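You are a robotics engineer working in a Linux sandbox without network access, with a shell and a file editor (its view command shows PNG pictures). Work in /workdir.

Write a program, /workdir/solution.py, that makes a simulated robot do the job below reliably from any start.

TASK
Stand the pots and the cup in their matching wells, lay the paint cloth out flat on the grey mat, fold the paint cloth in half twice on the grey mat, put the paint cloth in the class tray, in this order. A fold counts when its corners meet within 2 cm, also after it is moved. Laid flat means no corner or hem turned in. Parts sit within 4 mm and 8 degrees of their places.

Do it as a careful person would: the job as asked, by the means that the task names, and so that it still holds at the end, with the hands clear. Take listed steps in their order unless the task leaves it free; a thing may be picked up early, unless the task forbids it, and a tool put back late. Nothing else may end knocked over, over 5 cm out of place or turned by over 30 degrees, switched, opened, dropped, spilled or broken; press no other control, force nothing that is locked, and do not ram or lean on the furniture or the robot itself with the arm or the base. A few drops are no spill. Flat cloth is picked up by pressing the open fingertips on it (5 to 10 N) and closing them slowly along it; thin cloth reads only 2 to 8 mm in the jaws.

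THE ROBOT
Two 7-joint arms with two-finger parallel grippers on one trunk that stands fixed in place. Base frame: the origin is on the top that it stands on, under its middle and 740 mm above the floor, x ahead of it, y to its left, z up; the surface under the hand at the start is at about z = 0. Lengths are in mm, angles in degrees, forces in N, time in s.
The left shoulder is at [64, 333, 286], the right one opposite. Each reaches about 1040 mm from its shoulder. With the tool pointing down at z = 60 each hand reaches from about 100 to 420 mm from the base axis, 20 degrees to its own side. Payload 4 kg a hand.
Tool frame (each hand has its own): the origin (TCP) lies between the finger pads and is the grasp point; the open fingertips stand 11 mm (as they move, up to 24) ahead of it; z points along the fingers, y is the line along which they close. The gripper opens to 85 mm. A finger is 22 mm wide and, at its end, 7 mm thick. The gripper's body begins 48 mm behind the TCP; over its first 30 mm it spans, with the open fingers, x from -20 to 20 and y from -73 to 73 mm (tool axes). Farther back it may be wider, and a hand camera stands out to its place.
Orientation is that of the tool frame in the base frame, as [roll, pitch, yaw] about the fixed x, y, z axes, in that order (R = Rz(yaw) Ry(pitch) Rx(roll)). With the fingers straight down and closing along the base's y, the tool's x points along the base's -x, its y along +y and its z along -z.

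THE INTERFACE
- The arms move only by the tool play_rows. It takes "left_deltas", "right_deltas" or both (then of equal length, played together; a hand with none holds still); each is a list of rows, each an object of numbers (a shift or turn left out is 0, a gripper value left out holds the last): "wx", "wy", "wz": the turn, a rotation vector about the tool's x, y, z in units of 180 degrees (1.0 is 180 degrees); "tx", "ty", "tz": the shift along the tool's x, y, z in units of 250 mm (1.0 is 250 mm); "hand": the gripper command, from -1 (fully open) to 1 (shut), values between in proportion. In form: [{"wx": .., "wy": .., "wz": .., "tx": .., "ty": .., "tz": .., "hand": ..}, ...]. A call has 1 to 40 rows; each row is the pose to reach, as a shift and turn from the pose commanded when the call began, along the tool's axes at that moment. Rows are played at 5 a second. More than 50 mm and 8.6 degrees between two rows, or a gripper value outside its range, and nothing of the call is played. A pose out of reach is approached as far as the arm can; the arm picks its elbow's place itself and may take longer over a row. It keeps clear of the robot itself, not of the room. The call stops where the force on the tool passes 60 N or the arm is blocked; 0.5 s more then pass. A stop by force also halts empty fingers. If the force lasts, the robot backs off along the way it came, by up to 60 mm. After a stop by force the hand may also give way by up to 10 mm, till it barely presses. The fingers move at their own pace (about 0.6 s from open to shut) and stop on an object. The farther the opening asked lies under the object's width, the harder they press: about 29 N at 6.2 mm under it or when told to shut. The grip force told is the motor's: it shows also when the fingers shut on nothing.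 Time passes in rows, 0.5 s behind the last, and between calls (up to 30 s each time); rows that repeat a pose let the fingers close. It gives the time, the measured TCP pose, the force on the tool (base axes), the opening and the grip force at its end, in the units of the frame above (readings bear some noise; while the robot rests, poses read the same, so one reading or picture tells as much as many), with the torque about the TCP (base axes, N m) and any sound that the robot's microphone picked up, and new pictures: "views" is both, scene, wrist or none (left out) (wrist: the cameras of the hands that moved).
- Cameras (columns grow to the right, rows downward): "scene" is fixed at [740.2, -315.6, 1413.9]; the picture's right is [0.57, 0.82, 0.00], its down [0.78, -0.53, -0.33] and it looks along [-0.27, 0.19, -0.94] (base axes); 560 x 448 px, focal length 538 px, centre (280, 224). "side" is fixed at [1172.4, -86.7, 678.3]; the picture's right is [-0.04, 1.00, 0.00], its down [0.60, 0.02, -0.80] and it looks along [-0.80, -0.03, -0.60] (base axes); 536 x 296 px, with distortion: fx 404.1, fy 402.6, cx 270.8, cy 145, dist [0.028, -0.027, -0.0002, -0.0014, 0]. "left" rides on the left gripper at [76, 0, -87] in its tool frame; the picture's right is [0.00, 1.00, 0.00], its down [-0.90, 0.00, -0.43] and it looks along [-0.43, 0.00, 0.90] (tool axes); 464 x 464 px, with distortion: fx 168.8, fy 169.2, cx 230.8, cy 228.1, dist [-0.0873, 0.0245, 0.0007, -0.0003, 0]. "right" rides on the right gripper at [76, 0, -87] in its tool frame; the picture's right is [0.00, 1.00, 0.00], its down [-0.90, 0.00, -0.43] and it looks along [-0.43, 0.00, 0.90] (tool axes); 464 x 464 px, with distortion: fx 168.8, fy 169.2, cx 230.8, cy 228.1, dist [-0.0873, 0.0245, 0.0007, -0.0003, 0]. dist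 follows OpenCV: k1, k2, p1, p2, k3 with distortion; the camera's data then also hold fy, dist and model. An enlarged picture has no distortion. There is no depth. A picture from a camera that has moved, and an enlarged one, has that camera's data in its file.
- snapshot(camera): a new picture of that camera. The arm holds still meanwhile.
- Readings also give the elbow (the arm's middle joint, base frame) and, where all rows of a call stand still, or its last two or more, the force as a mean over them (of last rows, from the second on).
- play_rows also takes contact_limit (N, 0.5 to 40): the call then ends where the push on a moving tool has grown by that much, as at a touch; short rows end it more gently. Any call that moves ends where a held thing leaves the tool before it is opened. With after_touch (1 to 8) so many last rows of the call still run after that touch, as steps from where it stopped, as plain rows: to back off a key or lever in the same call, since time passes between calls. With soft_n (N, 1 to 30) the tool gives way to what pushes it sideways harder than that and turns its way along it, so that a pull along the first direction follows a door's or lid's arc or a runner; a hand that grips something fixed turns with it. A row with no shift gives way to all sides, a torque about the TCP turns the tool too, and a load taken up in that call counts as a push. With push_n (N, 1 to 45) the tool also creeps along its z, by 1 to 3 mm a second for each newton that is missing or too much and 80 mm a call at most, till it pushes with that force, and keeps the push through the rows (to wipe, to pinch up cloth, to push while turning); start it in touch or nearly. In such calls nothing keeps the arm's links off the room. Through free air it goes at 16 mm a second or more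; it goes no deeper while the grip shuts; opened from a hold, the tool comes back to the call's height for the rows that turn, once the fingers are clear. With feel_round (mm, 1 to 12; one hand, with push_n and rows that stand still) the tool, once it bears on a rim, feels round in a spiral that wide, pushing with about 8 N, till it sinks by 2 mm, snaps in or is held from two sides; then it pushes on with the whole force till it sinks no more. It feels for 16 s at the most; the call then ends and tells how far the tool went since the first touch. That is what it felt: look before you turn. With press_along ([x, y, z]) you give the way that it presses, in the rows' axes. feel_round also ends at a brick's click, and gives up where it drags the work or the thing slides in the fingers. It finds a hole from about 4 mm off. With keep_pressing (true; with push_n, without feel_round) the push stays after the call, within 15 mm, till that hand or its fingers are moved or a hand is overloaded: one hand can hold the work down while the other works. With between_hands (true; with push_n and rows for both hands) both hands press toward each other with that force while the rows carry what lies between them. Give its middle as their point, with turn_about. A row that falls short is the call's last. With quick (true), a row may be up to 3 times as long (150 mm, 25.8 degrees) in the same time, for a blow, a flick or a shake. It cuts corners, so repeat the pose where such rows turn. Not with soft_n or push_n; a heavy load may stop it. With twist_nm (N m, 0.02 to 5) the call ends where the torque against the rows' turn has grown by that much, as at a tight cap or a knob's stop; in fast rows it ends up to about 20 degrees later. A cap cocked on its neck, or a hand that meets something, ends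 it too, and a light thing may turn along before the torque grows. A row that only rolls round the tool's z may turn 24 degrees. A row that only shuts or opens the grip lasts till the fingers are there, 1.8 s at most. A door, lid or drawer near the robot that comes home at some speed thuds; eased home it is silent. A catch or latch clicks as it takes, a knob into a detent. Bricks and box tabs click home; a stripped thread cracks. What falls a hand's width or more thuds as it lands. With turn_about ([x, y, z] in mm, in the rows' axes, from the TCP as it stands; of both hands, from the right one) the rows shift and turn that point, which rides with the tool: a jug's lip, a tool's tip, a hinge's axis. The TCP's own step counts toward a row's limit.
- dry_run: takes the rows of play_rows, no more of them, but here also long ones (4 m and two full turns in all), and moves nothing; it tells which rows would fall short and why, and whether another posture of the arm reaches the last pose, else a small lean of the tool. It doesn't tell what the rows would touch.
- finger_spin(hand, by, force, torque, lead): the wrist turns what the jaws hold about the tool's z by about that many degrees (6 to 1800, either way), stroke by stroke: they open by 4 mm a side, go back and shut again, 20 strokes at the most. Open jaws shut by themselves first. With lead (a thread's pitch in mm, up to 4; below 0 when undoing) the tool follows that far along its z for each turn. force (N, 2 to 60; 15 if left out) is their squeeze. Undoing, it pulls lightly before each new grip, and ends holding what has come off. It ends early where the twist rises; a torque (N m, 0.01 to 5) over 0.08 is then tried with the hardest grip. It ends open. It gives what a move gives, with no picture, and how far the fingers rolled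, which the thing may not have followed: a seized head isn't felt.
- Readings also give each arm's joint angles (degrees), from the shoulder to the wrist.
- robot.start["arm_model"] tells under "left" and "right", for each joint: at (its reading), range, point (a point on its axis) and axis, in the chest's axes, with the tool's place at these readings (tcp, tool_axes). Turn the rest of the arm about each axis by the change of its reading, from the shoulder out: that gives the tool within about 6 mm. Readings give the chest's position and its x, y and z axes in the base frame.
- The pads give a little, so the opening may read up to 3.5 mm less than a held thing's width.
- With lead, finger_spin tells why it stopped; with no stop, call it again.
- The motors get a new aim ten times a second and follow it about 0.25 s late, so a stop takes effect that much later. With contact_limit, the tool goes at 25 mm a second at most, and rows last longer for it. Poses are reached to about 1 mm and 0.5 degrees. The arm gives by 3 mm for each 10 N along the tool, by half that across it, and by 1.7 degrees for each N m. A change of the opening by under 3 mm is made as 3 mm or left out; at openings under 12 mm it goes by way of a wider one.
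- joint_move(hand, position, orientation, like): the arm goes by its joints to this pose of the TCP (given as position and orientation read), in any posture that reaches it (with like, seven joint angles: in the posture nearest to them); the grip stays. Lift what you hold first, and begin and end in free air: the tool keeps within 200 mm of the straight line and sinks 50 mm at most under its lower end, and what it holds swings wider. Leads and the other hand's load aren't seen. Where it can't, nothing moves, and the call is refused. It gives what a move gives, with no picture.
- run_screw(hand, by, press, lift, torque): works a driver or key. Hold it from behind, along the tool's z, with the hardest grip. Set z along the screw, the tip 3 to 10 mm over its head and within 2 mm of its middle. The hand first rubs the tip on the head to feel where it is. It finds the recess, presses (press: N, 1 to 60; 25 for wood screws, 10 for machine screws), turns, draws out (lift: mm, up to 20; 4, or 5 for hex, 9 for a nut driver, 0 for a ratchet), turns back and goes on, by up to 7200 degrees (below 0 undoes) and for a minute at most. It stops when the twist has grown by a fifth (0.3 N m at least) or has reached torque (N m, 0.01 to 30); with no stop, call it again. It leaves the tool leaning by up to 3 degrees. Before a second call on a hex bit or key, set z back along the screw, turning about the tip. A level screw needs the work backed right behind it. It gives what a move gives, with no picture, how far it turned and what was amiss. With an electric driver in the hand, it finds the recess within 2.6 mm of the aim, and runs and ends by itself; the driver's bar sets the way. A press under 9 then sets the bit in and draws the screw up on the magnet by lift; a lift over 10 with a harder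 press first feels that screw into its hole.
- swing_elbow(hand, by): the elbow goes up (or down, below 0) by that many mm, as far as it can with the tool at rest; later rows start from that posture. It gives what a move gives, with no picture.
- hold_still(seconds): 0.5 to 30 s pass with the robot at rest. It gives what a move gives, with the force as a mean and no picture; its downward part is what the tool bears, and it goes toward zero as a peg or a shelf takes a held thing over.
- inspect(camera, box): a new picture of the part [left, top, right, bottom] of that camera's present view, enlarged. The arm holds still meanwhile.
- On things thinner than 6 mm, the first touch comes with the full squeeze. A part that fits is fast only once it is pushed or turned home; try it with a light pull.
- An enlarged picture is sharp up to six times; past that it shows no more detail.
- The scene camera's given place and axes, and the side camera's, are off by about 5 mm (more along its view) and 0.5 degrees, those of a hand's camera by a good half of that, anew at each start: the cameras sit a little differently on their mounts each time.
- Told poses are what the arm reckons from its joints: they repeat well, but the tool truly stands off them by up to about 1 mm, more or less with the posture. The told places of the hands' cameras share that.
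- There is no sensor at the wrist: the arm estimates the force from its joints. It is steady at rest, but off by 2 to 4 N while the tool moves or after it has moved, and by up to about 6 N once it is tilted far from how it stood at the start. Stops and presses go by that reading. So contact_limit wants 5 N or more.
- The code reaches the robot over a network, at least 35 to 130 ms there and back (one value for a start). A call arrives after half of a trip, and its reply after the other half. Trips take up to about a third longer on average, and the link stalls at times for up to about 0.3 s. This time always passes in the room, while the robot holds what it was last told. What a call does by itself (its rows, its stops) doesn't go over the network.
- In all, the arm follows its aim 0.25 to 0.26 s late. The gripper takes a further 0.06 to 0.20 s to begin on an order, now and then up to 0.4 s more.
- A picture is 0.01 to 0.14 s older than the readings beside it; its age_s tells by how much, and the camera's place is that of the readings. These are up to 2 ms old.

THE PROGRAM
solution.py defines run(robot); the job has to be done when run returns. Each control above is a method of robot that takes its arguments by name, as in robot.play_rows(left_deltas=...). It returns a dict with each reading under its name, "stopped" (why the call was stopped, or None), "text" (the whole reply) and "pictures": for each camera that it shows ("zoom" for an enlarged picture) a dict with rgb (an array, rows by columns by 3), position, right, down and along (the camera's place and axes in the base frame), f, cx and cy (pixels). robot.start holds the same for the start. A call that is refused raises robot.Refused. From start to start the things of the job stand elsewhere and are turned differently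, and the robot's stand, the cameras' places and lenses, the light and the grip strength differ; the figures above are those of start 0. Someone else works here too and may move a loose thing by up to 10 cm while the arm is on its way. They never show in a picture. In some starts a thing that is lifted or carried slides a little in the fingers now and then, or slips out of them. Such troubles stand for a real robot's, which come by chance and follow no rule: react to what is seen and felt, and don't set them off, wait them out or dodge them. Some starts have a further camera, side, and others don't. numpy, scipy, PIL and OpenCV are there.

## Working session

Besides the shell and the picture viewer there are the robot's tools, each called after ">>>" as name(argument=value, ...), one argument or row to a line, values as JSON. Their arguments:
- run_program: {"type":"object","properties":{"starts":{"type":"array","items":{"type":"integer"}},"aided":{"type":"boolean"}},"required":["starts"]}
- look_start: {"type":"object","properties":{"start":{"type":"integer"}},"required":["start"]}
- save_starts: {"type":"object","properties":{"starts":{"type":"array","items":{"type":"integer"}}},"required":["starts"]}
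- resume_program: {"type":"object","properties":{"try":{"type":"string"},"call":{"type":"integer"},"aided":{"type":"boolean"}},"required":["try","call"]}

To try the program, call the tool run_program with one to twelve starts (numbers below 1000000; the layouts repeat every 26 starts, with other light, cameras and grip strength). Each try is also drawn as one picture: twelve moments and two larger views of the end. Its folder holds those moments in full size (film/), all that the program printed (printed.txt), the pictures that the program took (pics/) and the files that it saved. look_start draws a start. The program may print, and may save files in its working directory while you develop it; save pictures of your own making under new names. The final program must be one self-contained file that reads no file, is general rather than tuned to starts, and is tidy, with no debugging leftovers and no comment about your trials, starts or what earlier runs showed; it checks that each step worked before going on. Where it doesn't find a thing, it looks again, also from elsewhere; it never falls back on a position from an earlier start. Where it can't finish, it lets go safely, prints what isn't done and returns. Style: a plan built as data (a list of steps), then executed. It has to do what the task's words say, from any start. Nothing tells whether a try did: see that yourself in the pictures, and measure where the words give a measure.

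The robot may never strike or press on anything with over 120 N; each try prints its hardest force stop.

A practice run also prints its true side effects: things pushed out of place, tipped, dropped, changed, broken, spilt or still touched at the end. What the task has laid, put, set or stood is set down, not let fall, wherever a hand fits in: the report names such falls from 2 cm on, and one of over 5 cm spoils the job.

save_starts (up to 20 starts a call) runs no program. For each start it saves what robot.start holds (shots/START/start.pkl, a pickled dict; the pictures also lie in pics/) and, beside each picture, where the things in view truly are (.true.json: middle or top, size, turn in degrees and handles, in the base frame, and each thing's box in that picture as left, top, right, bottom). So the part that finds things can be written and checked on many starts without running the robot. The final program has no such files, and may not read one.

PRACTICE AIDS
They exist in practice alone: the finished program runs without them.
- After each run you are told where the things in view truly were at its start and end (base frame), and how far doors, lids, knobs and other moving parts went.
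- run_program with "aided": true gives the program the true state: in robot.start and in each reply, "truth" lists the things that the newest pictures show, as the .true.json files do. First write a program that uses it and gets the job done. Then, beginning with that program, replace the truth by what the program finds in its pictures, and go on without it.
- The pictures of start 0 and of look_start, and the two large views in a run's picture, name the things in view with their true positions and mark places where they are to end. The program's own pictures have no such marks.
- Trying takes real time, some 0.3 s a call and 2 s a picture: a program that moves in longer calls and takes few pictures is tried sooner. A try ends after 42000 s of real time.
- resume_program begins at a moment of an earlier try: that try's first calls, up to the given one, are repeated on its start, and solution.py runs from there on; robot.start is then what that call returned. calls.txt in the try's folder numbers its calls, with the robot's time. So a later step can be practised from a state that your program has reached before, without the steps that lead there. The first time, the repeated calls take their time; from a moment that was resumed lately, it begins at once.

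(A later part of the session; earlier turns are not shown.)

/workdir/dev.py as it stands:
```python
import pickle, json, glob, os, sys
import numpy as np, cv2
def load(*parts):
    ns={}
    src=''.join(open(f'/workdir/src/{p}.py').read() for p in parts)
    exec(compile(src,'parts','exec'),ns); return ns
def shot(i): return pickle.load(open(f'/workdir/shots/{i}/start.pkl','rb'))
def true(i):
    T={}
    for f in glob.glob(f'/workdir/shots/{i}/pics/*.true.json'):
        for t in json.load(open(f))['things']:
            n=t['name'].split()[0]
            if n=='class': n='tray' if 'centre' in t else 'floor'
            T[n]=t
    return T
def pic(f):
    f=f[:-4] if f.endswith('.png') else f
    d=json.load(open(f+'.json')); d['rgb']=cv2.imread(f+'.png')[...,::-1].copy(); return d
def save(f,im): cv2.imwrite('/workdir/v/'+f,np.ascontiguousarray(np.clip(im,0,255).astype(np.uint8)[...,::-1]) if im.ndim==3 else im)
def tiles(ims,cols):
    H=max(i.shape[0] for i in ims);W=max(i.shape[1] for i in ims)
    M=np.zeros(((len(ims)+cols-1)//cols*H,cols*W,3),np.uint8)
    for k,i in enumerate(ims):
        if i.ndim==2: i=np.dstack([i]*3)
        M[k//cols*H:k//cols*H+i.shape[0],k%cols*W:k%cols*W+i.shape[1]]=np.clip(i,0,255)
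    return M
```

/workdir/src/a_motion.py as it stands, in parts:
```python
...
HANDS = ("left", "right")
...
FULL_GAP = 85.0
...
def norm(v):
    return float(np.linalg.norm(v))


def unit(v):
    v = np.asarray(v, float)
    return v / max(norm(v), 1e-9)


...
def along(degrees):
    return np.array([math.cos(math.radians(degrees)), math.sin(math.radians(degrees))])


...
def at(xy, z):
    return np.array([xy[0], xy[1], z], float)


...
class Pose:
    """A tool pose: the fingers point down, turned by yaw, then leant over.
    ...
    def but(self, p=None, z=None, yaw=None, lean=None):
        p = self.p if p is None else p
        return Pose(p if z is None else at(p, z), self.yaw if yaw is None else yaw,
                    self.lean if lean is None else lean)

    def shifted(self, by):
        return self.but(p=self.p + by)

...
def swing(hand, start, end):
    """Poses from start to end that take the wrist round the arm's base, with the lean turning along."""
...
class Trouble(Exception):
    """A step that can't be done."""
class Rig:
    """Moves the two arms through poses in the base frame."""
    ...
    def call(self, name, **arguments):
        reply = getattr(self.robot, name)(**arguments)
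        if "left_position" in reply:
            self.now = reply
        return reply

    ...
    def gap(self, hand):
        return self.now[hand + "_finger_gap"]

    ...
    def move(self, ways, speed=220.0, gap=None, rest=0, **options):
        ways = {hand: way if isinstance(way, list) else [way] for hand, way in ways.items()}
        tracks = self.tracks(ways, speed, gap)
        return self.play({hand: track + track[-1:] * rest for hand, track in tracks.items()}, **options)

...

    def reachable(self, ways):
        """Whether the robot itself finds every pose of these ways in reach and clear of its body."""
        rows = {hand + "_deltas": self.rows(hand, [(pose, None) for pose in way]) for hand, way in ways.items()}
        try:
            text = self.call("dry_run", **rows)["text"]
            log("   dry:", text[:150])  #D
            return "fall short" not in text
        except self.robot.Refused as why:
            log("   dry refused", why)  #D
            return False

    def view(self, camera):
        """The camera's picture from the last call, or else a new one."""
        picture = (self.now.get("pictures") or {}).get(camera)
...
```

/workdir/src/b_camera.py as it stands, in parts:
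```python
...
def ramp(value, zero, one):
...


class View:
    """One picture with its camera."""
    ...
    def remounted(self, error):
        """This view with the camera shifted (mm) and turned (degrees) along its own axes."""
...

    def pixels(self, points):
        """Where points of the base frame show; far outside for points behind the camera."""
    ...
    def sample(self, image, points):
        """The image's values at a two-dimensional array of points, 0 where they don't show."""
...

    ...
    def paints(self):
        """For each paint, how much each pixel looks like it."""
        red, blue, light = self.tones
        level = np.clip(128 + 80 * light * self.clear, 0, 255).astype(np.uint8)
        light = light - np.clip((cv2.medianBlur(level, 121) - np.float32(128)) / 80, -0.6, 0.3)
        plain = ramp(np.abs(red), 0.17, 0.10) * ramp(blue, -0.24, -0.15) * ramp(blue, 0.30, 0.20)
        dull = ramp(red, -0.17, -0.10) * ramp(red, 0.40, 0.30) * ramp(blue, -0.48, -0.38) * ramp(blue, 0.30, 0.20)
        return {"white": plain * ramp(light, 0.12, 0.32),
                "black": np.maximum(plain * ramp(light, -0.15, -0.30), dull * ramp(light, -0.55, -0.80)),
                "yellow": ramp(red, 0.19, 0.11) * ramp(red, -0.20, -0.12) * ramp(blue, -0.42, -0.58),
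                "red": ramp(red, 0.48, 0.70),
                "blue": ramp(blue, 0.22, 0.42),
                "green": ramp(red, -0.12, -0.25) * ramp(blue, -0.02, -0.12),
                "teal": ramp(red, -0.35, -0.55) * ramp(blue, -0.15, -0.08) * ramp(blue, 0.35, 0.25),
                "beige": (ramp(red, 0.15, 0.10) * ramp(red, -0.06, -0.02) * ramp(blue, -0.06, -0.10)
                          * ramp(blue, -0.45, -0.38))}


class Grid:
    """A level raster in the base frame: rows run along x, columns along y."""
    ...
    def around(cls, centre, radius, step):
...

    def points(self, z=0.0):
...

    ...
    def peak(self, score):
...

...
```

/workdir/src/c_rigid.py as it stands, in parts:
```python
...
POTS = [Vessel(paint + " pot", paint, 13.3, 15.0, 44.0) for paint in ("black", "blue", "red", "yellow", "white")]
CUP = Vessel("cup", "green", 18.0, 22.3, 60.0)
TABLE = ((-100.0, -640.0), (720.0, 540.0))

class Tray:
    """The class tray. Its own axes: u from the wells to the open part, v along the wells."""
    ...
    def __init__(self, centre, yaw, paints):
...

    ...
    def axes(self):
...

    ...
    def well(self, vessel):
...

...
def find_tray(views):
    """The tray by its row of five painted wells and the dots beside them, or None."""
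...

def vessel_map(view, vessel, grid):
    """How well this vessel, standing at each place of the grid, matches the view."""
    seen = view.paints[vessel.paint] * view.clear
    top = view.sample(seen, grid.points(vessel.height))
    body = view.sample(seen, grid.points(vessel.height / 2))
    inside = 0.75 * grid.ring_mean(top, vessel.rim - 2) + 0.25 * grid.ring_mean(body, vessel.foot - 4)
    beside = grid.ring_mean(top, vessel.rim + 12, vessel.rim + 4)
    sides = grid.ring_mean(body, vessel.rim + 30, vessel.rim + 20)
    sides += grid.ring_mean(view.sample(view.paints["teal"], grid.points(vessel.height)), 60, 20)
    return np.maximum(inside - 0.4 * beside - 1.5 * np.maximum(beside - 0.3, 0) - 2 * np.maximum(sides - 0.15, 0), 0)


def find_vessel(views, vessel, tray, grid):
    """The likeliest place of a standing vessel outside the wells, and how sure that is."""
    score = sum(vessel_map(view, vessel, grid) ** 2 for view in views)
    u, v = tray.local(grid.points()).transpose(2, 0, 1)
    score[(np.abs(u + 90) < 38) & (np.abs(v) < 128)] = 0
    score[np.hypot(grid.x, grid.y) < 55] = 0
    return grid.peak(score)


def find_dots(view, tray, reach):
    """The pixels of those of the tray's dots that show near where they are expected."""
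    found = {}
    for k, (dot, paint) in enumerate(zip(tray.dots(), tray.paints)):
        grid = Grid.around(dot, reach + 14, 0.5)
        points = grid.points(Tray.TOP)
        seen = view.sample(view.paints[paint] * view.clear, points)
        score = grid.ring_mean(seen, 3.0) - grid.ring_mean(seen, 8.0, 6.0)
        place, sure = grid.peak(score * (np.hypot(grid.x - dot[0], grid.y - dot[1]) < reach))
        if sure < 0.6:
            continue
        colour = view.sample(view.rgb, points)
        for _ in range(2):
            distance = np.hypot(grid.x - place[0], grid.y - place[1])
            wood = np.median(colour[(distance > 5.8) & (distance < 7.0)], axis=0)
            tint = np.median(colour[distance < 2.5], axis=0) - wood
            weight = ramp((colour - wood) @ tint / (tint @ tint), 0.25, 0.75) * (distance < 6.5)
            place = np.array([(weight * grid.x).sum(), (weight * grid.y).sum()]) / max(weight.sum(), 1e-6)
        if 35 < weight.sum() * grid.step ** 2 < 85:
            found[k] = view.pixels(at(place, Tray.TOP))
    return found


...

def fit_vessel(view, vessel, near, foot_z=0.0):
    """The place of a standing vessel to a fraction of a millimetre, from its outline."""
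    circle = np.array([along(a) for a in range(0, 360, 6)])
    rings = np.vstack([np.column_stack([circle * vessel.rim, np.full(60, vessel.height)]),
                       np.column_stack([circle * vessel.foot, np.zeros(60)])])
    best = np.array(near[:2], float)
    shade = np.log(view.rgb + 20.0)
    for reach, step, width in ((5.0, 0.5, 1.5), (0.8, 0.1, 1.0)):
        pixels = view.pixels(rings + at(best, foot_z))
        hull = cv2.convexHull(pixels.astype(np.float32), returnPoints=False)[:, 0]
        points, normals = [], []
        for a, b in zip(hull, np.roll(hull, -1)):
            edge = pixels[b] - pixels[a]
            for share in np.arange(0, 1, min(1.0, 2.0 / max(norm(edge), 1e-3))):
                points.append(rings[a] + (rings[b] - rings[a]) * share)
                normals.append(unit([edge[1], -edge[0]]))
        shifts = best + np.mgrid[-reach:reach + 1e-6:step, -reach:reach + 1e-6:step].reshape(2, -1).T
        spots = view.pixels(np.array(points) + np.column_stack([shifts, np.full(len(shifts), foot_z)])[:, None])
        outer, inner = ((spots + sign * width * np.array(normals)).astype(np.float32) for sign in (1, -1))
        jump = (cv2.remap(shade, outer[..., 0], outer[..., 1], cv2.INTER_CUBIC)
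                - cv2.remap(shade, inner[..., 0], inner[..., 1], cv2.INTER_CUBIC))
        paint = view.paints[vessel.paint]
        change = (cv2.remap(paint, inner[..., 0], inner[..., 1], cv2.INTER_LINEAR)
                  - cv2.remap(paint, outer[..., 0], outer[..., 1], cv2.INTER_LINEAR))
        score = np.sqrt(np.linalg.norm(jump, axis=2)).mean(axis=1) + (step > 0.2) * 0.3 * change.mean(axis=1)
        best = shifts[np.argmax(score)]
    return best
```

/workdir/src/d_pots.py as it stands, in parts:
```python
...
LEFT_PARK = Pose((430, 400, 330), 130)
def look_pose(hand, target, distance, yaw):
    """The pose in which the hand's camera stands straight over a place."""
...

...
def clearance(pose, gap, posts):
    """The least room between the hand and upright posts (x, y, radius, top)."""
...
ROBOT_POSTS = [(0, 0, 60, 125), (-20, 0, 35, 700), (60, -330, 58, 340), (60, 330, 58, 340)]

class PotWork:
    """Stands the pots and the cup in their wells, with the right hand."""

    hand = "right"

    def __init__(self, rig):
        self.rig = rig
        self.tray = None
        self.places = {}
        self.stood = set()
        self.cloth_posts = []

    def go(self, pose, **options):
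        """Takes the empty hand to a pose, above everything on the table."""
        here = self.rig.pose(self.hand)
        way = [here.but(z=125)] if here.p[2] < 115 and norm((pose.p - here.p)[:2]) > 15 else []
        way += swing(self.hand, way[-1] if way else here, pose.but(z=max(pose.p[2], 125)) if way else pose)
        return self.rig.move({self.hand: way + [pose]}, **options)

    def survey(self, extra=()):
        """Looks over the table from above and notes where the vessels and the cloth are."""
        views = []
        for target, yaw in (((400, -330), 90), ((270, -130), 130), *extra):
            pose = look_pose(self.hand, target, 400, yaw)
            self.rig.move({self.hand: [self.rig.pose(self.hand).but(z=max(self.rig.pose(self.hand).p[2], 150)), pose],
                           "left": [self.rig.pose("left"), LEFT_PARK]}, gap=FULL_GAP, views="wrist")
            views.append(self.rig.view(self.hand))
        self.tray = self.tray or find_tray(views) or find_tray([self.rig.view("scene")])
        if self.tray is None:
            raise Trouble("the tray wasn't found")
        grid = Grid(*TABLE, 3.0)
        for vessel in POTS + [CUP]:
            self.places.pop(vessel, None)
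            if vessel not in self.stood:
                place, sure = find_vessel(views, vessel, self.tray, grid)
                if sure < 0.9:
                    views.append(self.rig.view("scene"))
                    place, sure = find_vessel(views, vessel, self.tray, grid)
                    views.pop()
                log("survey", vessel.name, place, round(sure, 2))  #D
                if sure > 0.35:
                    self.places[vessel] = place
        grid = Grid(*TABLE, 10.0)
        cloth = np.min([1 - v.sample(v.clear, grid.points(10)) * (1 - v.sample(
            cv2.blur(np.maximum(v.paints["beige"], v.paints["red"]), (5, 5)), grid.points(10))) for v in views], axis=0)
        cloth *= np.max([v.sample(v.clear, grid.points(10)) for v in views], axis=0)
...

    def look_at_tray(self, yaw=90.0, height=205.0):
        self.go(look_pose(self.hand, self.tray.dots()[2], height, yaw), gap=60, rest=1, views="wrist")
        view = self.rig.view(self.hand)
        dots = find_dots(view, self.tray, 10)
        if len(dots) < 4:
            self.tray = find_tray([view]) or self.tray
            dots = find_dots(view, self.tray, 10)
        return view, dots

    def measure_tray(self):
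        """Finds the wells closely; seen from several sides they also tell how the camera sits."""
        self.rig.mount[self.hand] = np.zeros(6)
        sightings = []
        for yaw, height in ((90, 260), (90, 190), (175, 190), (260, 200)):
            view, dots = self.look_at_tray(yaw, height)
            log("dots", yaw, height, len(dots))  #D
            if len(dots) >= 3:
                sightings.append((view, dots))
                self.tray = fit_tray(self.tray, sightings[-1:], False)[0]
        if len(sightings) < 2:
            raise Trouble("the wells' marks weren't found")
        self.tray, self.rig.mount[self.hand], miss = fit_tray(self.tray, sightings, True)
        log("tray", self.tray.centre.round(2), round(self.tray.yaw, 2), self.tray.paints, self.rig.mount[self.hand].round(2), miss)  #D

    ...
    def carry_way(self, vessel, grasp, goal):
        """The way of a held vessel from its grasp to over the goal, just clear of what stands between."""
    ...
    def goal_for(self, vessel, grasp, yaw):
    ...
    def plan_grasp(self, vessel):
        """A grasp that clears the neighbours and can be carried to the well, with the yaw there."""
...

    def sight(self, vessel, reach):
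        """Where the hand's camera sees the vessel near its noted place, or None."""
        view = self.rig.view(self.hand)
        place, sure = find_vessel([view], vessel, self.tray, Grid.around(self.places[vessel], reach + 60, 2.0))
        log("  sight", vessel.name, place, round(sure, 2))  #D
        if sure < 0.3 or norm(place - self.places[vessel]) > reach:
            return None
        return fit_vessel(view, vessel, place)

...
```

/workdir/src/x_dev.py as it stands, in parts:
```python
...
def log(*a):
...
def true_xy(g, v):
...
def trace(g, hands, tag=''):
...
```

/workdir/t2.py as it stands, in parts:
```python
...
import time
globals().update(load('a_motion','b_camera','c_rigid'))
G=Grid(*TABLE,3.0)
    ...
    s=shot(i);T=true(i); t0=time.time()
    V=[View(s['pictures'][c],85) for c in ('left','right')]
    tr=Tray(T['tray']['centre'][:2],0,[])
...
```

View /workdir/v/a.png

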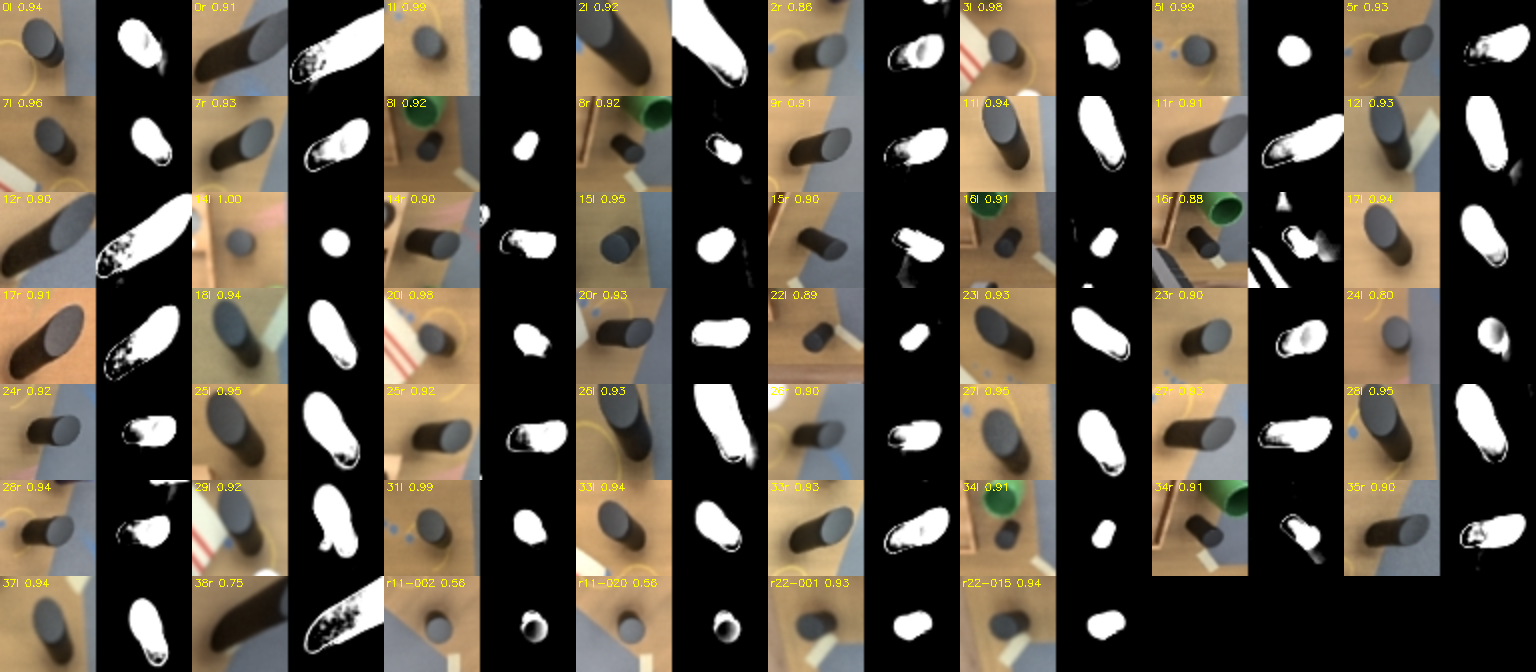

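```bash
cd /workdir && cat > t4.py <<'EOF'
from dev import *
globals().update(load('a_motion','b_camera','c_rigid'))
R={k:[] for k in ('white','yellow','blue','red','cloth')}; ims=[]
for i in range(40):
    s=shot(i);T=true(i)
    for c in HANDS:
        v=View(s['pictures'][c],85)
        for k in R:
            if k=='cloth': continue
            if k not in T: continue
            p=at(T[k]['centre'],44)[None,None]
            if v.sample(v.clear,p)[0,0]<1: continue
            t=[float(v.sample(t,p)[0,0]) for t in v.tones]; R[k].append(t)
            m=float(v.sample(v.paints[k],p)[0,0])
            if m<0.8:
                x,y=v.pixels(p)[0,0].astype(int); 
                im=cv2.resize(cv2.getRectSubPix(v.rgb,(40,40),(float(x),float(y))),None,fx=3,fy=3).astype(np.uint8); cv2.putText(im,f'{i}{c[0]} {k[:3]} {m:.1f}',(2,10),0,0.4,(0,0,0)); cv2.putText(im,' '.join(f'{a:.2f}' for a in t),(2,115),0,0.4,(0,0,0)); ims.append(im)
        P=Grid.around(T['paint']['centre'],40,8.).points(30)
        if v.sample(v.clear,P).min()==1:
            t=np.stack([v.sample(t,P).ravel() for t in v.tones],1); t=t[(t[:,2]>0.1)&(t[:,0]<0.12)]
            if len(t)>10: R['cloth'].append(t[np.argsort(t[:,1])[int(len(t)*0.8)]])
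for k,t in R.items(): print(k,len(t),np.percentile(t,[2,10,50,90,98],axis=0).T.round(2).tolist())
save('a.png',tiles(ims,10))
EOF
python3 t4.py
```

```text
white 58 [[-0.05, -0.04, -0.01, 0.01, 0.03], [-0.06, -0.04, -0.0, 0.04, 0.05], [0.4, 0.45, 0.52, 0.59, 0.61]]
yellow 33 [[-0.06, -0.02, 0.0, 0.04, 0.04], [-1.16, -1.0, -0.73, -0.51, -0.45], [0.39, 0.44, 0.51, 0.56, 0.59]]
blue 24 [[-0.21, -0.21, -0.19, -0.17, -0.16], [0.59, 0.61, 0.71, 0.76, 0.79], [-0.48, -0.46, -0.36, -0.25, -0.2]]
red 61 [[0.87, 0.94, 1.1, 1.2, 1.25], [-0.17, -0.12, -0.06, -0.03, -0.01], [-0.88, -0.83, -0.69, -0.48, -0.41]]
cloth 60 [[-0.03, -0.01, 0.01, 0.07, 0.1], [-0.16, -0.15, -0.12, -0.09, -0.07], [0.18, 0.22, 0.34, 0.44, 0.47]]
```

View /workdir/v/a.png

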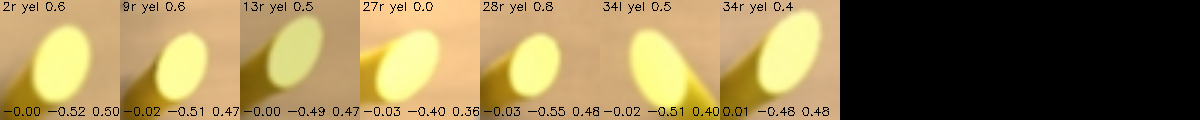

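```bash
cd /workdir && python3 - <<'EOF'
s=open('src/b_camera.py').read()
s=s.replace('''"white": plain * ramp(light, 0.12, 0.32),''','''"white": plain * ramp(blue, -0.13, -0.07) * ramp(light, 0.12, 0.32),''')
s=s.replace('''"yellow": ramp(red, 0.19, 0.11) * ramp(red, -0.20, -0.12) * ramp(blue, -0.42, -0.58),''','''"yellow": ramp(red, 0.26, 0.16) * ramp(red, -0.20, -0.12) * ramp(blue + red, -0.30, -0.44),''')
open('src/b_camera.py','w').write(s)

s=open('src/c_rigid.py').read()
a=s.index("def find_vessel("); b=s.index("def find_dots(")
s=s[:a]+'''def find_vessel(views, vessel, grid, barred):
    """The likeliest place of a standing vessel outside the barred circles, and how sure that is."""
    maps = [ndimage.maximum_filter(vessel_map(view, vessel, grid), 3) for view in views]
    looks = sum(view.sample(view.clear, grid.points(vessel.height)) for view in views)
    score = (np.max(maps, axis=0) + sum(maps)) / (1 + np.maximum(looks, 1))
    for x, y, radius in barred:
        score[np.hypot(grid.x - x, grid.y - y) < radius] = 0
    return grid.peak(cv2.blur(score, (3, 3)))


'''+s[b:]
a=s.index("def fit_vessel(")
s=s[:a]+'''def vessel_edges(view, vessel, place):
    """Points on the edges that show best, from the vessel's foot, with their outward normals in the picture."""
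    circle = np.array([along(a) for a in range(0, 360, 6)])
    rings = [(CUP_MOUTH, CUP.height)] if vessel is CUP else [(vessel.rim, vessel.height), (vessel.foot, 0.0)]
    corners = np.vstack([np.column_stack([circle * radius, np.full(len(circle), z)]) for radius, z in rings])
    pixels = view.pixels(corners + place)
    hull = cv2.convexHull(pixels.astype(np.float32), returnPoints=False)[:, 0]
    points, normals = [], []
    for a, b in zip(hull, np.roll(hull, -1)):
        edge = pixels[b] - pixels[a]
        for share in np.arange(0, 1, min(1.0, 2.0 / max(norm(edge), 1e-3))):
            points.append(corners[a] + (corners[b] - corners[a]) * share)
            normals.append(unit([edge[1], -edge[0]]))
    return np.array(points), np.array(normals)


def fit_vessel(view, vessel, near, foot_z=0.0):
    """The place of a standing vessel to a fraction of a millimetre, from its edges."""
    best = np.array(near[:2], float)
    shade = np.log(view.rgb + 20.0)
    inside = -shade[..., 1] if vessel is CUP else view.paints[vessel.paint]
    for reach, step, width in ((6.0, 0.5, 1.5), (0.8, 0.1, 1.0)):
        points, normals = vessel_edges(view, vessel, at(best, foot_z))
        shifts = best + np.mgrid[-reach:reach + 1e-6:step, -reach:reach + 1e-6:step].reshape(2, -1).T
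        spots = view.pixels(points + np.column_stack([shifts, np.full(len(shifts), foot_z)])[:, None])
        outer, inner = ((spots + sign * width * normals).astype(np.float32) for sign in (1, -1))

        def rise(image):
            return (cv2.remap(image, inner[..., 0], inner[..., 1], cv2.INTER_CUBIC)
                    - cv2.remap(image, outer[..., 0], outer[..., 1], cv2.INTER_CUBIC))

        score = np.sqrt(np.linalg.norm(rise(shade), axis=2)) + (step > 0.2) * 0.3 * rise(inside)
        best = shifts[np.argmax(score.mean(axis=1))]
    return best
'''
s=s.replace('''TABLE = ((''','''CUP_MOUTH = 20.0
TABLE = ((''')
open('src/c_rigid.py','w').write(s)
EOF
python3 t2.py
cat > t3.py <<'EOF'
from dev import *
globals().update(load('a_motion','b_camera','c_rigid'))
for i in range(40):
    s=shot(i);T=true(i)
    V=[View(s['pictures'][c],85) for c in ('left','right')]
    tr=find_tray(V)
    print(i,None if tr is None else ((tr.centre-T['tray']['centre'][:2]).round(),tr.yaw,''.join(p[0] for p in tr.paints)),end=' | ')
    for v in POTS+[CUP]:
        if v.paint not in T: continue
        c=np.array(T[v.paint]['centre'][:2])
        for w in V:
            if norm(w.position[:2]-c)<200 and w.sample(w.clear,np.array([[at(c,22)]]))[0,0]==1: print(v.paint[:3],(fit_vessel(w,v,find_vessel([w],v,Grid.around(c,60,2.),[])[0])-c).round().astype(int),end=' ')
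    print()
EOF
python3 t3.py
```

```text
0 
1  blu 0.47/0.01@[ 440 -124] gre 0.76/0.63@[ 545 -178]
2 
3 
4 
5  blu 0.59/0.43@[422 533]
6 
7 
8 
9 
10  red 0.35/0.25@[ 272 -382]
11 
12 
13 
14 
15 
16 
17 
18 
19  gre 0.25/0.60@[ 422 -193]
20  yel 0.46/0.29@[ 428 -151]
21  yel 0.07/0.26@[ 527 -109] gre 0.72/0.61@[ 512 -109]
22 
23 
24 
25 
26 
27 
28 
29 
30  yel 0.50/0.27@[ 551 -163] whi 0.55/0.36@[ 707 -607]
31  yel 0.25/0.32@[ 356 -160]
32  whi 0.01/0.39@[ 707 -607]
33 
34 
35 
36 
37  gre 0.78/0.65@[506 -97]
38 
39  yel 0.22/0.28@[ 539 -160] whi 0.53/0.47@[ 707 -565] gre 0.77/0.62@[ 521 -157]
0 (array([-1., -5.]), 0.0, 'bbryw') | bla [-3 -5] blu [-2 -5] red [-1 -5] gre [-1 -4] 
1 (array([-1., -7.]), 0.0, 'bbryw') | bla [-5 -2] blu [-3 -4] 
2 (array([-1., -9.]), 0.0, 'bbryw') | whi [-4 -7] gre [ 0 -6] 
3 (array([ 2., -7.]), 0.0, 'bbryw') | bla [ 2 -3] red [ 2 -3] whi [ 0 -4] 
4 (array([5., 5.]), 0.0, 'bbryw') | red [6 3] whi [7 4] gre [4 3] 
5 (array([-1., -1.]), 0.0, 'bbryw') | bla [ 1 -2] yel [ 0 -2] whi [ 0 -2] 
6 (array([5., 2.]), 0.0, 'bbryw') | blu [4 0] whi [3 0] gre [3 1] 
7 (array([-0.,  8.]), 2.5, 'bbryw') | bla [-1  8] gre [-4  8] 
8 (array([ 2., -4.]), 0.0, 'bbryw') | blu [-1 -3] red [-1 -3] whi [-2 -4] gre [-1 -2] 
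9 (array([-1.,  2.]), 0.0, 'bbryw') | whi [-1  2] gre [-2  1] 
10 (array([ 1., -3.]), 0.0, 'bbryw') | red [0 0] whi [0 0] gre [-1 -1] 
11 (array([-2., -0.]), 0.0, 'bbryw') | red [-3  1] gre [-2  0] 
12 (array([-0., -0.]), 2.5, 'bbryw') | red [-4  0] whi [-5 -1] 
13 (array([-1., -4.]), 0.0, 'bbryw') | red [-1 -3] whi [-1 -2] gre [ 0 -4] 
14 (array([ 1., -0.]), 0.0, 'bbryw') | bla [2 1] whi [2 2] gre [1 0] 
15 (array([-1., -7.]), 0.0, 'bbryw') | bla [ 1 -4] gre [-1 -4] 
16 (array([-1.,  2.]), 0.0, 'bbryw') | blu [3 2] whi [0 1] 
17 (array([ 3., -0.]), 2.5, 'bbryw') | blu [-1 -1] red [-2 -1] yel [-2 -2] whi [-3 -1] 
18 (array([-1., -4.]), 0.0, 'bbryw') | yel [ 0 -3] whi [ 0 -3] 
19 (array([1., 2.]), 0.0, 'bbryw') | whi [2 3] gre [2 4] 
20 (array([-4., -1.]), 0.0, 'bbryw') | bla [4 6] gre [2 6] 
21 (array([-1.,  3.]), 0.0, 'bbryw') | whi [0 3] gre [0 2] 
22 (array([1., 2.]), 0.0, 'bbryw') | 
23 (array([ 2., -0.]), 0.0, 'bbryw') | 
24 (array([-2.,  2.]), 0.0, 'bbryw') | bla [0 5] red [-1  6] yel [-1  5] gre [-1  5] 
25 (array([ 1., -2.]), 0.0, 'bbryw') | red [ 2 -1] gre [ 1 -2] 
26 (array([-4.,  1.]), 0.0, 'bbryw') | bla [-5  3] blu [-6  4] red [-6  4] gre [-6  4] 
27 (array([ 5., -1.]), 0.0, 'bbryw') | bla [ 8 -1] blu [ 7 -2] gre [ 2 -2] 
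28 (array([-1., -6.]), 0.0, 'bbryw') | red [-1 -3] whi [-3 -4] gre [-3 -4] 
29 (array([-1., -1.]), 0.0, 'bbryw') | red [-3  2] whi [-4  1] 
30 (array([2., 2.]), 0.0, 'bbryw') | blu [0 3] red [-2  3] whi [-2  1] gre [-4  3] 
31 (array([-1.,  5.]), 0.0, 'bbryw') | bla [1 3] red [0 3] yel [0 2] 
32 (array([-1.,  2.]), 0.0, 'bbryw') | blu [-2  0] whi [-4  1] gre [-3  0] 
33 (array([ 2., -2.]), 0.0, 'bbryw') | 
34 (array([ 1., -5.]), -2.5, 'bbryw') | blu [ 4 -2] red [ 4 -2] whi [ 3 -3] gre [ 4 -1] 
35 (array([ 2., -1.]), 0.0, 'bbryw') | gre [1 0] 
36 (array([-2., -3.]), 0.0, 'bbryw') | red [-3 -1] whi [-3 -1] gre [-3 -1] 
37 (array([-2.,  3.]), 0.0, 'bbryw') | red [5 4] gre [3 3] 
38 (array([-4., -1.]), 0.0, 'bbryw') | red [-3 -2] whi [-4 -2] gre [-2 -2] 
39 (array([-1.,  2.]), 0.0, 'bbryw') | red [ 0 -1] whi [0 0] gre [ 0 -1] 
```

```bash
cd /workdir && python3 - <<'EOF'
s=open('src/a_motion.py').read()
s=s.replace('''    def reachable(self, ways):''','''    def raise_elbow(self, hand):
        """Brings the elbow back up once it has wandered to the side."""
        if abs(self.now[hand + "_joint angles"][2]) > 35:
            try:
                self.call("swing_elbow", hand=hand, by=200)
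            except self.robot.Refused as why:
                log("   elbow refused", why)  #D
                pass
            trace(self, [hand], "elbow")  #D

    def reachable(self, ways):''')
open('src/a_motion.py','w').write(s)

s=open('src/c_rigid.py').read()
s=s.replace('''def vessel_map(view, vessel, grid):''','''def vessel_map(view, vessel, grid, foot_z):''')
s=s.replace('''    top = view.sample(seen, grid.points(vessel.height))
    body = view.sample(seen, grid.points(vessel.height / 2))''','''    top = view.sample(seen, grid.points(foot_z + vessel.height))
    body = view.sample(seen, grid.points(foot_z + vessel.height / 2))''')
s=s.replace("def find_vessel(views, vessel, grid, barred):","def find_vessel(views, vessel, grid, barred=(), foot_z=0.0):").replace("vessel_map(view, vessel, grid), 3)","vessel_map(view, vessel, grid, foot_z), 3)")
open('src/c_rigid.py','w').write(s)

s=open('src/d_pots.py').read()
a=s.index("    def __init__(self, rig):"); b=s.index("    def look_at_tray(")
s=s[:a]+'''    def __init__(self, rig):
        self.rig = rig
        self.tray = None
        self.places = {}
        self.stood = set()
        self.ruled_out = collections.defaultdict(list)
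        self.cloth_posts = []

    def go(self, pose, **options):
        """Takes the hand to a pose, above everything on the table."""
        here = self.rig.pose(self.hand)
        way = [here.but(z=125)] if here.p[2] < 115 and norm((pose.p - here.p)[:2]) > 15 else []
        way += swing(self.hand, way[-1] if way else here, pose.but(z=max(pose.p[2], 125)) if way else pose)
        return self.rig.move({self.hand: way + [pose]}, **options)

    def barred(self, vessel):
        """Circles in which a standing vessel isn't looked for."""
        wells = [(*self.tray.place((-90, v)), 36) for v in range(-100, 101, 20)]
        return wells + [(x, y, radius) for x, y, radius, _ in ROBOT_POSTS] + self.ruled_out[vessel]

    def survey(self, looks=SURVEY_LOOKS[0]):
        """Looks over the table from above and notes where the vessels and the cloth are."""
        rig, views = self.rig, []
        for target, yaw in looks:
            here = rig.pose(self.hand)
            rig.move({self.hand: [here.but(z=max(here.p[2], 150)), look_pose(self.hand, target, 400, yaw)],
                      "left": [rig.pose("left"), LEFT_PARK]}, gap=FULL_GAP, rest=1, views="wrist")
            views.append(rig.view(self.hand))
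        self.tray = find_tray(views) if not self.stood and self.tray is None else self.tray
        if self.tray is None:
            return
        grid = Grid(*TABLE, 3.0)
        for vessel in set(POTS + [CUP]) - self.stood:
            place, sure = find_vessel(views, vessel, grid, self.barred(vessel))
            log("survey", vessel.name, place, round(sure, 2), true_xy(rig, vessel))  #D
            self.places.pop(vessel, None)
            if sure > 0.3:
                self.places[vessel] = place
        self.cloth_posts = cloth_posts(views)

'''+s[b:]
s=s.replace('''class PotWork:''','''SURVEY_LOOKS = [[((400, -330), 90), ((270, -130), 130)],
                [((520, -150), 90), ((330, -430), 60), ((210, -60), 170)],
                [((560, -400), 120), ((400, 50), 120), ((260, -200), 200)]]


def cloth_posts(views):
    """Upright posts that fill the heap of cloth."""
    grid = Grid(*TABLE, 10.0)
    points = grid.points(10)
    seen = [view.sample(view.clear, points) for view in views]
    cloth = [view.sample(cv2.blur(np.maximum(view.paints["beige"], view.paints["red"]), (5, 5)), points) for view in views]
    likely = np.min([1 - shown * (1 - share) for shown, share in zip(seen, cloth)], axis=0) * np.max(seen, axis=0)
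    labels, _ = ndimage.label(ndimage.binary_opening(likely > 0.4, np.ones((2, 2))))
    heap = labels == 1 + np.argmax(np.bincount(labels.ravel(), minlength=2)[1:])
    depth = ndimage.distance_transform_edt(heap)
    return [(x, y, 7, min(80, 25 * d)) for x, y, d in zip(grid.x[heap], grid.y[heap], depth[heap])]


class PotWork:''')
a=s.index("    def look_at_tray("); b=s.index("    def measure_tray(")
s=s[:a]+'''    def look_at_tray(self, yaw=90.0, height=205.0):
        self.go(look_pose(self.hand, self.tray.dots()[2], height, yaw), rest=1, views="wrist")
        view = self.rig.view(self.hand)
        dots = find_dots(view, self.tray, 10)
        if len(dots) < 3:
            self.tray = find_tray([view]) or self.tray
            dots = find_dots(view, self.tray, 10)
        return view, dots

'''+s[b:]
a=s.index("    def sight(")
s=s[:a]+'''    def sight(self, vessel, near, reach, foot_z=0.0):
        """Where the hand's camera sees the vessel standing near a place, or None."""
        view = self.rig.view(self.hand)
        barred = () if foot_z else self.barred(vessel)
        place, sure = find_vessel([view], vessel, Grid.around(near, reach + 60, 2.0), barred, foot_z)
        log("  sight", vessel.name, place, round(sure, 2))  #D
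        if sure < 0.3 or norm(place - near) > reach:
            return None
        return fit_vessel(view, vessel, place, foot_z)

    def pick(self, vessel):
        """Grips the vessel; returns the grasp, the yaw for the well and its place in the hand, or None."""
        rig, hand = self.rig, self.hand
        rig.raise_elbow(hand)
        plan = self.plan_grasp(vessel)
        if plan is None:
            raise Trouble("the %s can't be reached" % vessel.name)
        grasp, end_yaw = plan
        width = 2 * vessel.rim
        self.go(grasp.but(z=vessel.height + 50), gap=width + 22, rest=1, views="wrist")
        for z, reach, slack in ((grasp.p[2], 140, 12.0), (None, 25, 3.0)):
            noted = self.places.pop(vessel)
            place = self.sight(vessel, noted, reach)
            if place is None:
                self.ruled_out[vessel] += [(*noted, 25)] * (z is not None)
                return None
            self.places[vessel] = place
            log("  fit", place.round(2), "shift", round(norm(place - noted), 2), true_xy(rig, vessel))  #D
            if norm(place - noted) > slack:
                return None
            if z is not None:
                grasp = grasp.but(p=place, z=z)
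                rig.move({hand: grasp.but(z=vessel.height + 30)})
                if rig.move({hand: grasp}, speed=60, rest=1, views="wrist", contact_limit=10):
                    return None
        grasp = rig.pose(hand)
        rig.move({hand: grasp}, gap=width - 7 if vessel is not CUP else width - 5, rest=1, views="wrist")
        if not width - 6.5 < rig.gap(hand) < width + 3:
            rig.move({hand: grasp}, gap=width + 22)
            return None
        return grasp, end_yaw, (place - grasp.p[:2]) @ along(grasp.yaw)

    def tray_stays(self):
        """Whether the marks that the hand's camera sees are still where they were."""
        view = self.rig.view(self.hand)
        misses = [norm(pixel - view.pixels(self.tray.dots()[k])) for k, pixel in find_dots(view, self.tray, 10).items()]
        log("  dots", np.round(misses, 2))  #D
        return bool(misses) and np.median(misses) < 1.8

    def insert(self, goal):
        """Lowers the held vessel into its well; tells whether it got to the well's floor."""
        rig, hand = self.rig, self.hand
        rig.move({hand: goal.shifted((0, 0, Tray.TOP - Tray.FLOOR + 4))}, speed=100)
        for _ in range(3):
            stopped = rig.move({hand: goal.shifted((0, 0, -2.0))}, speed=25, contact_limit=8)
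            height = rig.pose(hand).p[2] - goal.p[2]
            log("  insert height", round(height, 2))  #D
            if height < 2.5:
                return True
            if stopped and rig.now[hand + "_ft_force"][2] > 2:
                break
        down = rig.pose(hand).axes.T @ (0, 0, -1)
        rig.move({hand: rig.pose(hand)}, rest=1, push_n=10, feel_round=5, press_along=[float(v) for v in down])
        return rig.pose(hand).p[2] - goal.p[2] < 2.5

    def let_go(self, vessel):
        rig, hand = self.rig, self.hand
        rig.move({hand: rig.pose(hand)}, gap=2 * vessel.rim + 10, rest=1)
        rig.move({hand: rig.pose(hand).but(z=115)}, rest=1, views="wrist")

    def put_back(self, vessel, grasp):
        """Sets the held vessel down again where it was taken."""
        rig, hand = self.rig, self.hand
        here = rig.pose(hand)
        way = self.carry_way(vessel, here.but(z=grasp.p[2] + 14), grasp)
        if not rig.move({hand: way + [grasp.shifted((0, 0, 22))]}, speed=150):
            rig.move({hand: grasp.shifted((0, 0, -2))}, speed=25, contact_limit=8)
        self.let_go(vessel)
        self.places[vessel] = grasp.p[:2]

    def stand(self, vessel):
        rig, hand = self.rig, self.hand
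        searches = 0
        for _ in range(10):
            if vessel not in self.places:
                self.survey(SURVEY_LOOKS[searches % len(SURVEY_LOOKS)])
                searches += 1
                continue
            held = self.pick(vessel)
            if held is None:
                continue
            grasp, end_yaw, ahead = held
            del self.places[vessel]
            goal = self.goal_for(vessel, grasp, end_yaw).shifted(at(-ahead * along(end_yaw), 0))
            stopped = rig.move({hand: self.carry_way(vessel, grasp, goal)}, speed=170, rest=1, views="wrist")
            log("  over well", goal.p.round(1), true_xy(rig, vessel))  #D
            if stopped or rig.gap(hand) < 2 * vessel.rim - 6.5:
                log("  carry stopped", stopped)  #D
                self.let_go(vessel)
                continue
            self.tray_stays()
            if not self.insert(goal):
                log("  insert failed")  #D
                self.put_back(vessel, grasp)
                continue
            self.let_go(vessel)
            place = self.sight(vessel, self.tray.well(vessel), 15, Tray.FLOOR)
            log("  stood", vessel.name, place if place is None else (place - self.tray.well(vessel)).round(1), true_xy(rig, vessel))  #D
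            self.stood.add(vessel)
            return
        raise Trouble("the %s isn't in its well" % vessel.name)
'''
open('src/d_pots.py','w').write(s)
EOF
cat > src/e4.py <<'EOF'
def run(robot):
    g = Rig(robot); W = PotWork(g)
    W.survey(); W.measure_tray()
    for v in [CUP] + POTS:
        try: W.stand(v)
        except Trouble as e:
            print('trouble', e)
    W.look_at_tray()
EOF
cat > t5.py <<'EOF'
from dev import *
ns=load('a_motion','b_camera','c_rigid','d_pots'); globals().update(ns); ns['log']=lambda *a:None
class R:
    def pose(s,h): return Pose((400,-300,120),90)
    def reachable(s,w): return True
for i in range(26):
    T=true(i); W=PotWork(R()); W.tray=Tray(T['tray']['centre'][:2],0,[p.paint for p in POTS])
    s=shot(i); W.cloth_posts=cloth_posts([View(s['pictures'][c],85) for c in HANDS])
    W.places={v:np.array(T[v.paint]['centre'][:2]) for v in POTS+[CUP]}
    o=f'{i}'
    for v in [CUP]+POTS:
        p=W.plan_grasp(v)
        o+=f' | {v.paint[:3]} '+('NONE' if p is None else f'{p[0].yaw:.0f} {p[0].lean@along(p[0].yaw):.0f} c{clearance(p[0],52,np.array(W.cloth_posts)):.0f}')
        del W.places[v]; W.stood.add(v)
    print(o)
EOF
python3 t5.py
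```

```text
0 | gre 90 0 c202 | bla 90 0 c90 | blu 105 0 c96 | red 90 0 c115 | yel 210 -10 c227 | whi 75 20 c41
1 | gre 90 0 c213 | bla 90 0 c62 | blu 90 0 c87 | red 180 -30 c171 | yel 90 20 c31 | whi 255 -40 c108
2 | gre 90 0 c219 | bla 135 0 c111 | blu 90 0 c109 | red 90 0 c273 | yel 105 20 c69 | whi 90 0 c114
3 | gre 90 20 c51 | bla 60 0 c35 | blu 225 -20 c127 | red 90 0 c127 | yel 255 -30 c167 | whi 90 0 c47
4 | gre 90 0 c219 | bla 255 -30 c78 | blu 90 0 c44 | red 150 0 c124 | yel 135 -30 c1 | whi 90 0 c95
5 | gre 90 0 c296 | bla 90 0 c70 | blu 195 -40 c173 | red 90 0 c167 | yel 90 0 c99 | whi 225 -20 c58
6 | gre 90 0 c130 | bla 255 -30 c114 | blu 90 10 c99 | red 90 20 c25 | yel 180 -10 c235 | whi 90 0 c58
7 | gre 90 0 c144 | bla 210 -20 c69 | blu NONE | red 90 0 c230 | yel 135 0 c240 | whi 240 -30 c121
8 | gre 135 0 c170 | bla 90 0 c216 | blu 90 0 c83 | red 90 0 c107 | yel 225 -30 c54 | whi 90 0 c76
9 | gre 90 0 c125 | bla 120 0 c92 | blu 180 -30 c179 | red 135 0 c225 | yel 225 -40 c44 | whi 90 0 c75
10 | gre 90 0 c213 | bla 180 -30 c106 | blu 90 0 c111 | red 90 0 c94 | yel 255 -40 c84 | whi 90 0 c85
11 | gre 90 0 c265 | bla 90 0 c137 | blu 180 -20 c237 | red 90 0 c166 | yel NONE | whi 255 -20 c142
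12 | gre 90 0 c295 | bla 90 10 c166 | blu 180 -10 c236 | red 90 0 c174 | yel 210 -40 c30 | whi 90 0 c111
13 | gre 90 0 c178 | bla 165 -20 c192 | blu 225 -10 c322 | red 75 0 c68 | yel 225 -30 c56 | whi 90 0 c53
14 | gre 90 0 c186 | bla 90 0 c110 | blu 180 -40 c117 | red 90 0 c273 | yel 180 -20 c214 | whi 90 10 c84
15 | gre 90 0 c51 | bla 90 0 c189 | blu 90 10 c31 | red 105 10 c163 | yel 180 -40 c125 | whi 210 -30 c10
16 | gre 90 0 c147 | bla 90 0 c209 | blu 90 0 c44 | red 180 -20 c166 | yel 225 -30 c18 | whi 90 0 c64
17 | gre 90 0 c152 | bla 240 -30 c117 | blu 90 0 c53 | red 90 0 c111 | yel 90 10 c102 | whi 90 0 c237
18 | gre 90 0 c162 | bla 90 10 c110 | blu 135 0 c179 | red 90 0 c266 | yel 90 0 c73 | whi 90 0 c115
19 | gre 90 0 c164 | bla 270 -30 c138 | blu 240 -30 c50 | red 90 10 c112 | yel 255 -40 c119 | whi 90 0 c88
20 | gre 90 0 c112 | bla 90 0 c52 | blu 270 -30 c163 | red 90 0 c145 | yel 255 -40 c119 | whi 90 10 c108
21 | gre 90 0 c209 | bla 195 -30 c136 | blu 240 0 c277 | red 120 10 c83 | yel 90 0 c51 | whi 90 0 c104
22 | gre 90 0 c182 | bla 90 0 c266 | blu 345 -40 c318 | red 90 0 c108 | yel 210 -40 c108 | whi 75 20 c104
23 | gre 90 0 c238 | bla 195 -30 c59 | blu 195 -40 c251 | red 90 0 c114 | yel 180 -40 c26 | whi 90 0 c68
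24 | gre 90 0 c161 | bla 90 0 c78 | blu 255 -30 c77 | red 90 0 c216 | yel 90 0 c96 | whi 225 -40 c142
25 | gre 90 0 c118 | bla 90 0 c33 | blu 255 -30 c81 | red 90 0 c244 | yel NONE | whi 240 -40 c115
```

```bash
cd /workdir && cat > t4.py <<'EOF'
from dev import *
globals().update(load('a_motion','b_camera','c_rigid'))
ims=[]
for f,m in (('runs/006_start11/pics/002_right',[ 0.23,-0.54,-0.25,0.07,-0.28,-0.09]),('runs/006_start22/pics/002_right',[-1.86,-0.44,-1.32,-0.09,-0.07,0.04]),('runs/006_start11/pics/000_side',None),('runs/006_start11/pics/000_scene',None)):
    v=View(pic(f),85 if m else None)
    if m: v=v.remounted(np.array(m))
    x,y=v.pixels([0,0,60]); k=5
    im=cv2.resize(cv2.getRectSubPix(v.rgb,(130,130),(float(x),float(y))),None,fx=k,fy=k,interpolation=cv2.INTER_CUBIC).clip(0,255).astype(np.uint8)
    for cx,cy,r,z in ((0,0,60,0),(0,0,60,125),(-20,0,35,250)):
        for a in range(0,360,10):
            q=(v.pixels(at(np.array([cx,cy])+r*along(a),z))-(x,y)+65)*k
            cv2.circle(im,tuple(int(round(t)) for t in q),1,(255,0,255),-1)
    ims.append(im)
save('a.png',tiles(ims,2))
print({k:v for k,v in shot(0)['arm_model']['right'].items()} if isinstance(shot(0)['arm_model']['right'],dict) else shot(0)['arm_model']['right'])
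EOF
python3 t4.py
```

```text
{'at': [5.93, 25.8, 46.67, 79.83, -18.63, 82.25, -139.65], 'range': [[-175.0, 175.0], [-126.0, 126.0], [-175.0, 175.0], [2.0, 145.0], [-175.0, 175.0], [-117.0, 117.0], [-175.0, 175.0]], 'point': [[60.0, -330.0, -128.3], [60.6, -335.3, 0.0], [152.3, -332.2, 189.4], [247.1, -318.0, 376.8], [408.2, -446.9, 346.7], [488.3, -514.7, 332.4], [488.4, -514.6, 164.9]], 'axis': [[0.0, 0.0, 1.0], [-0.1032, 0.9947, 0.0], [-0.4329, -0.0449, -0.9003], [0.5806, 0.7501, -0.3166], [-0.7552, 0.6415, 0.135], [0.6474, 0.7621, 0.0], [0.0001, -0.0001, 1.0]], 'slides': [False, False, False, False, False, False, False], 'tcp': [488.4, -514.6, 22.9], 'tool_axes': [[-1.0, 0.0, 0.0001], [0.0, 1.0, 0.0001], [-0.0001, 0.0001, -1.0]]}
```

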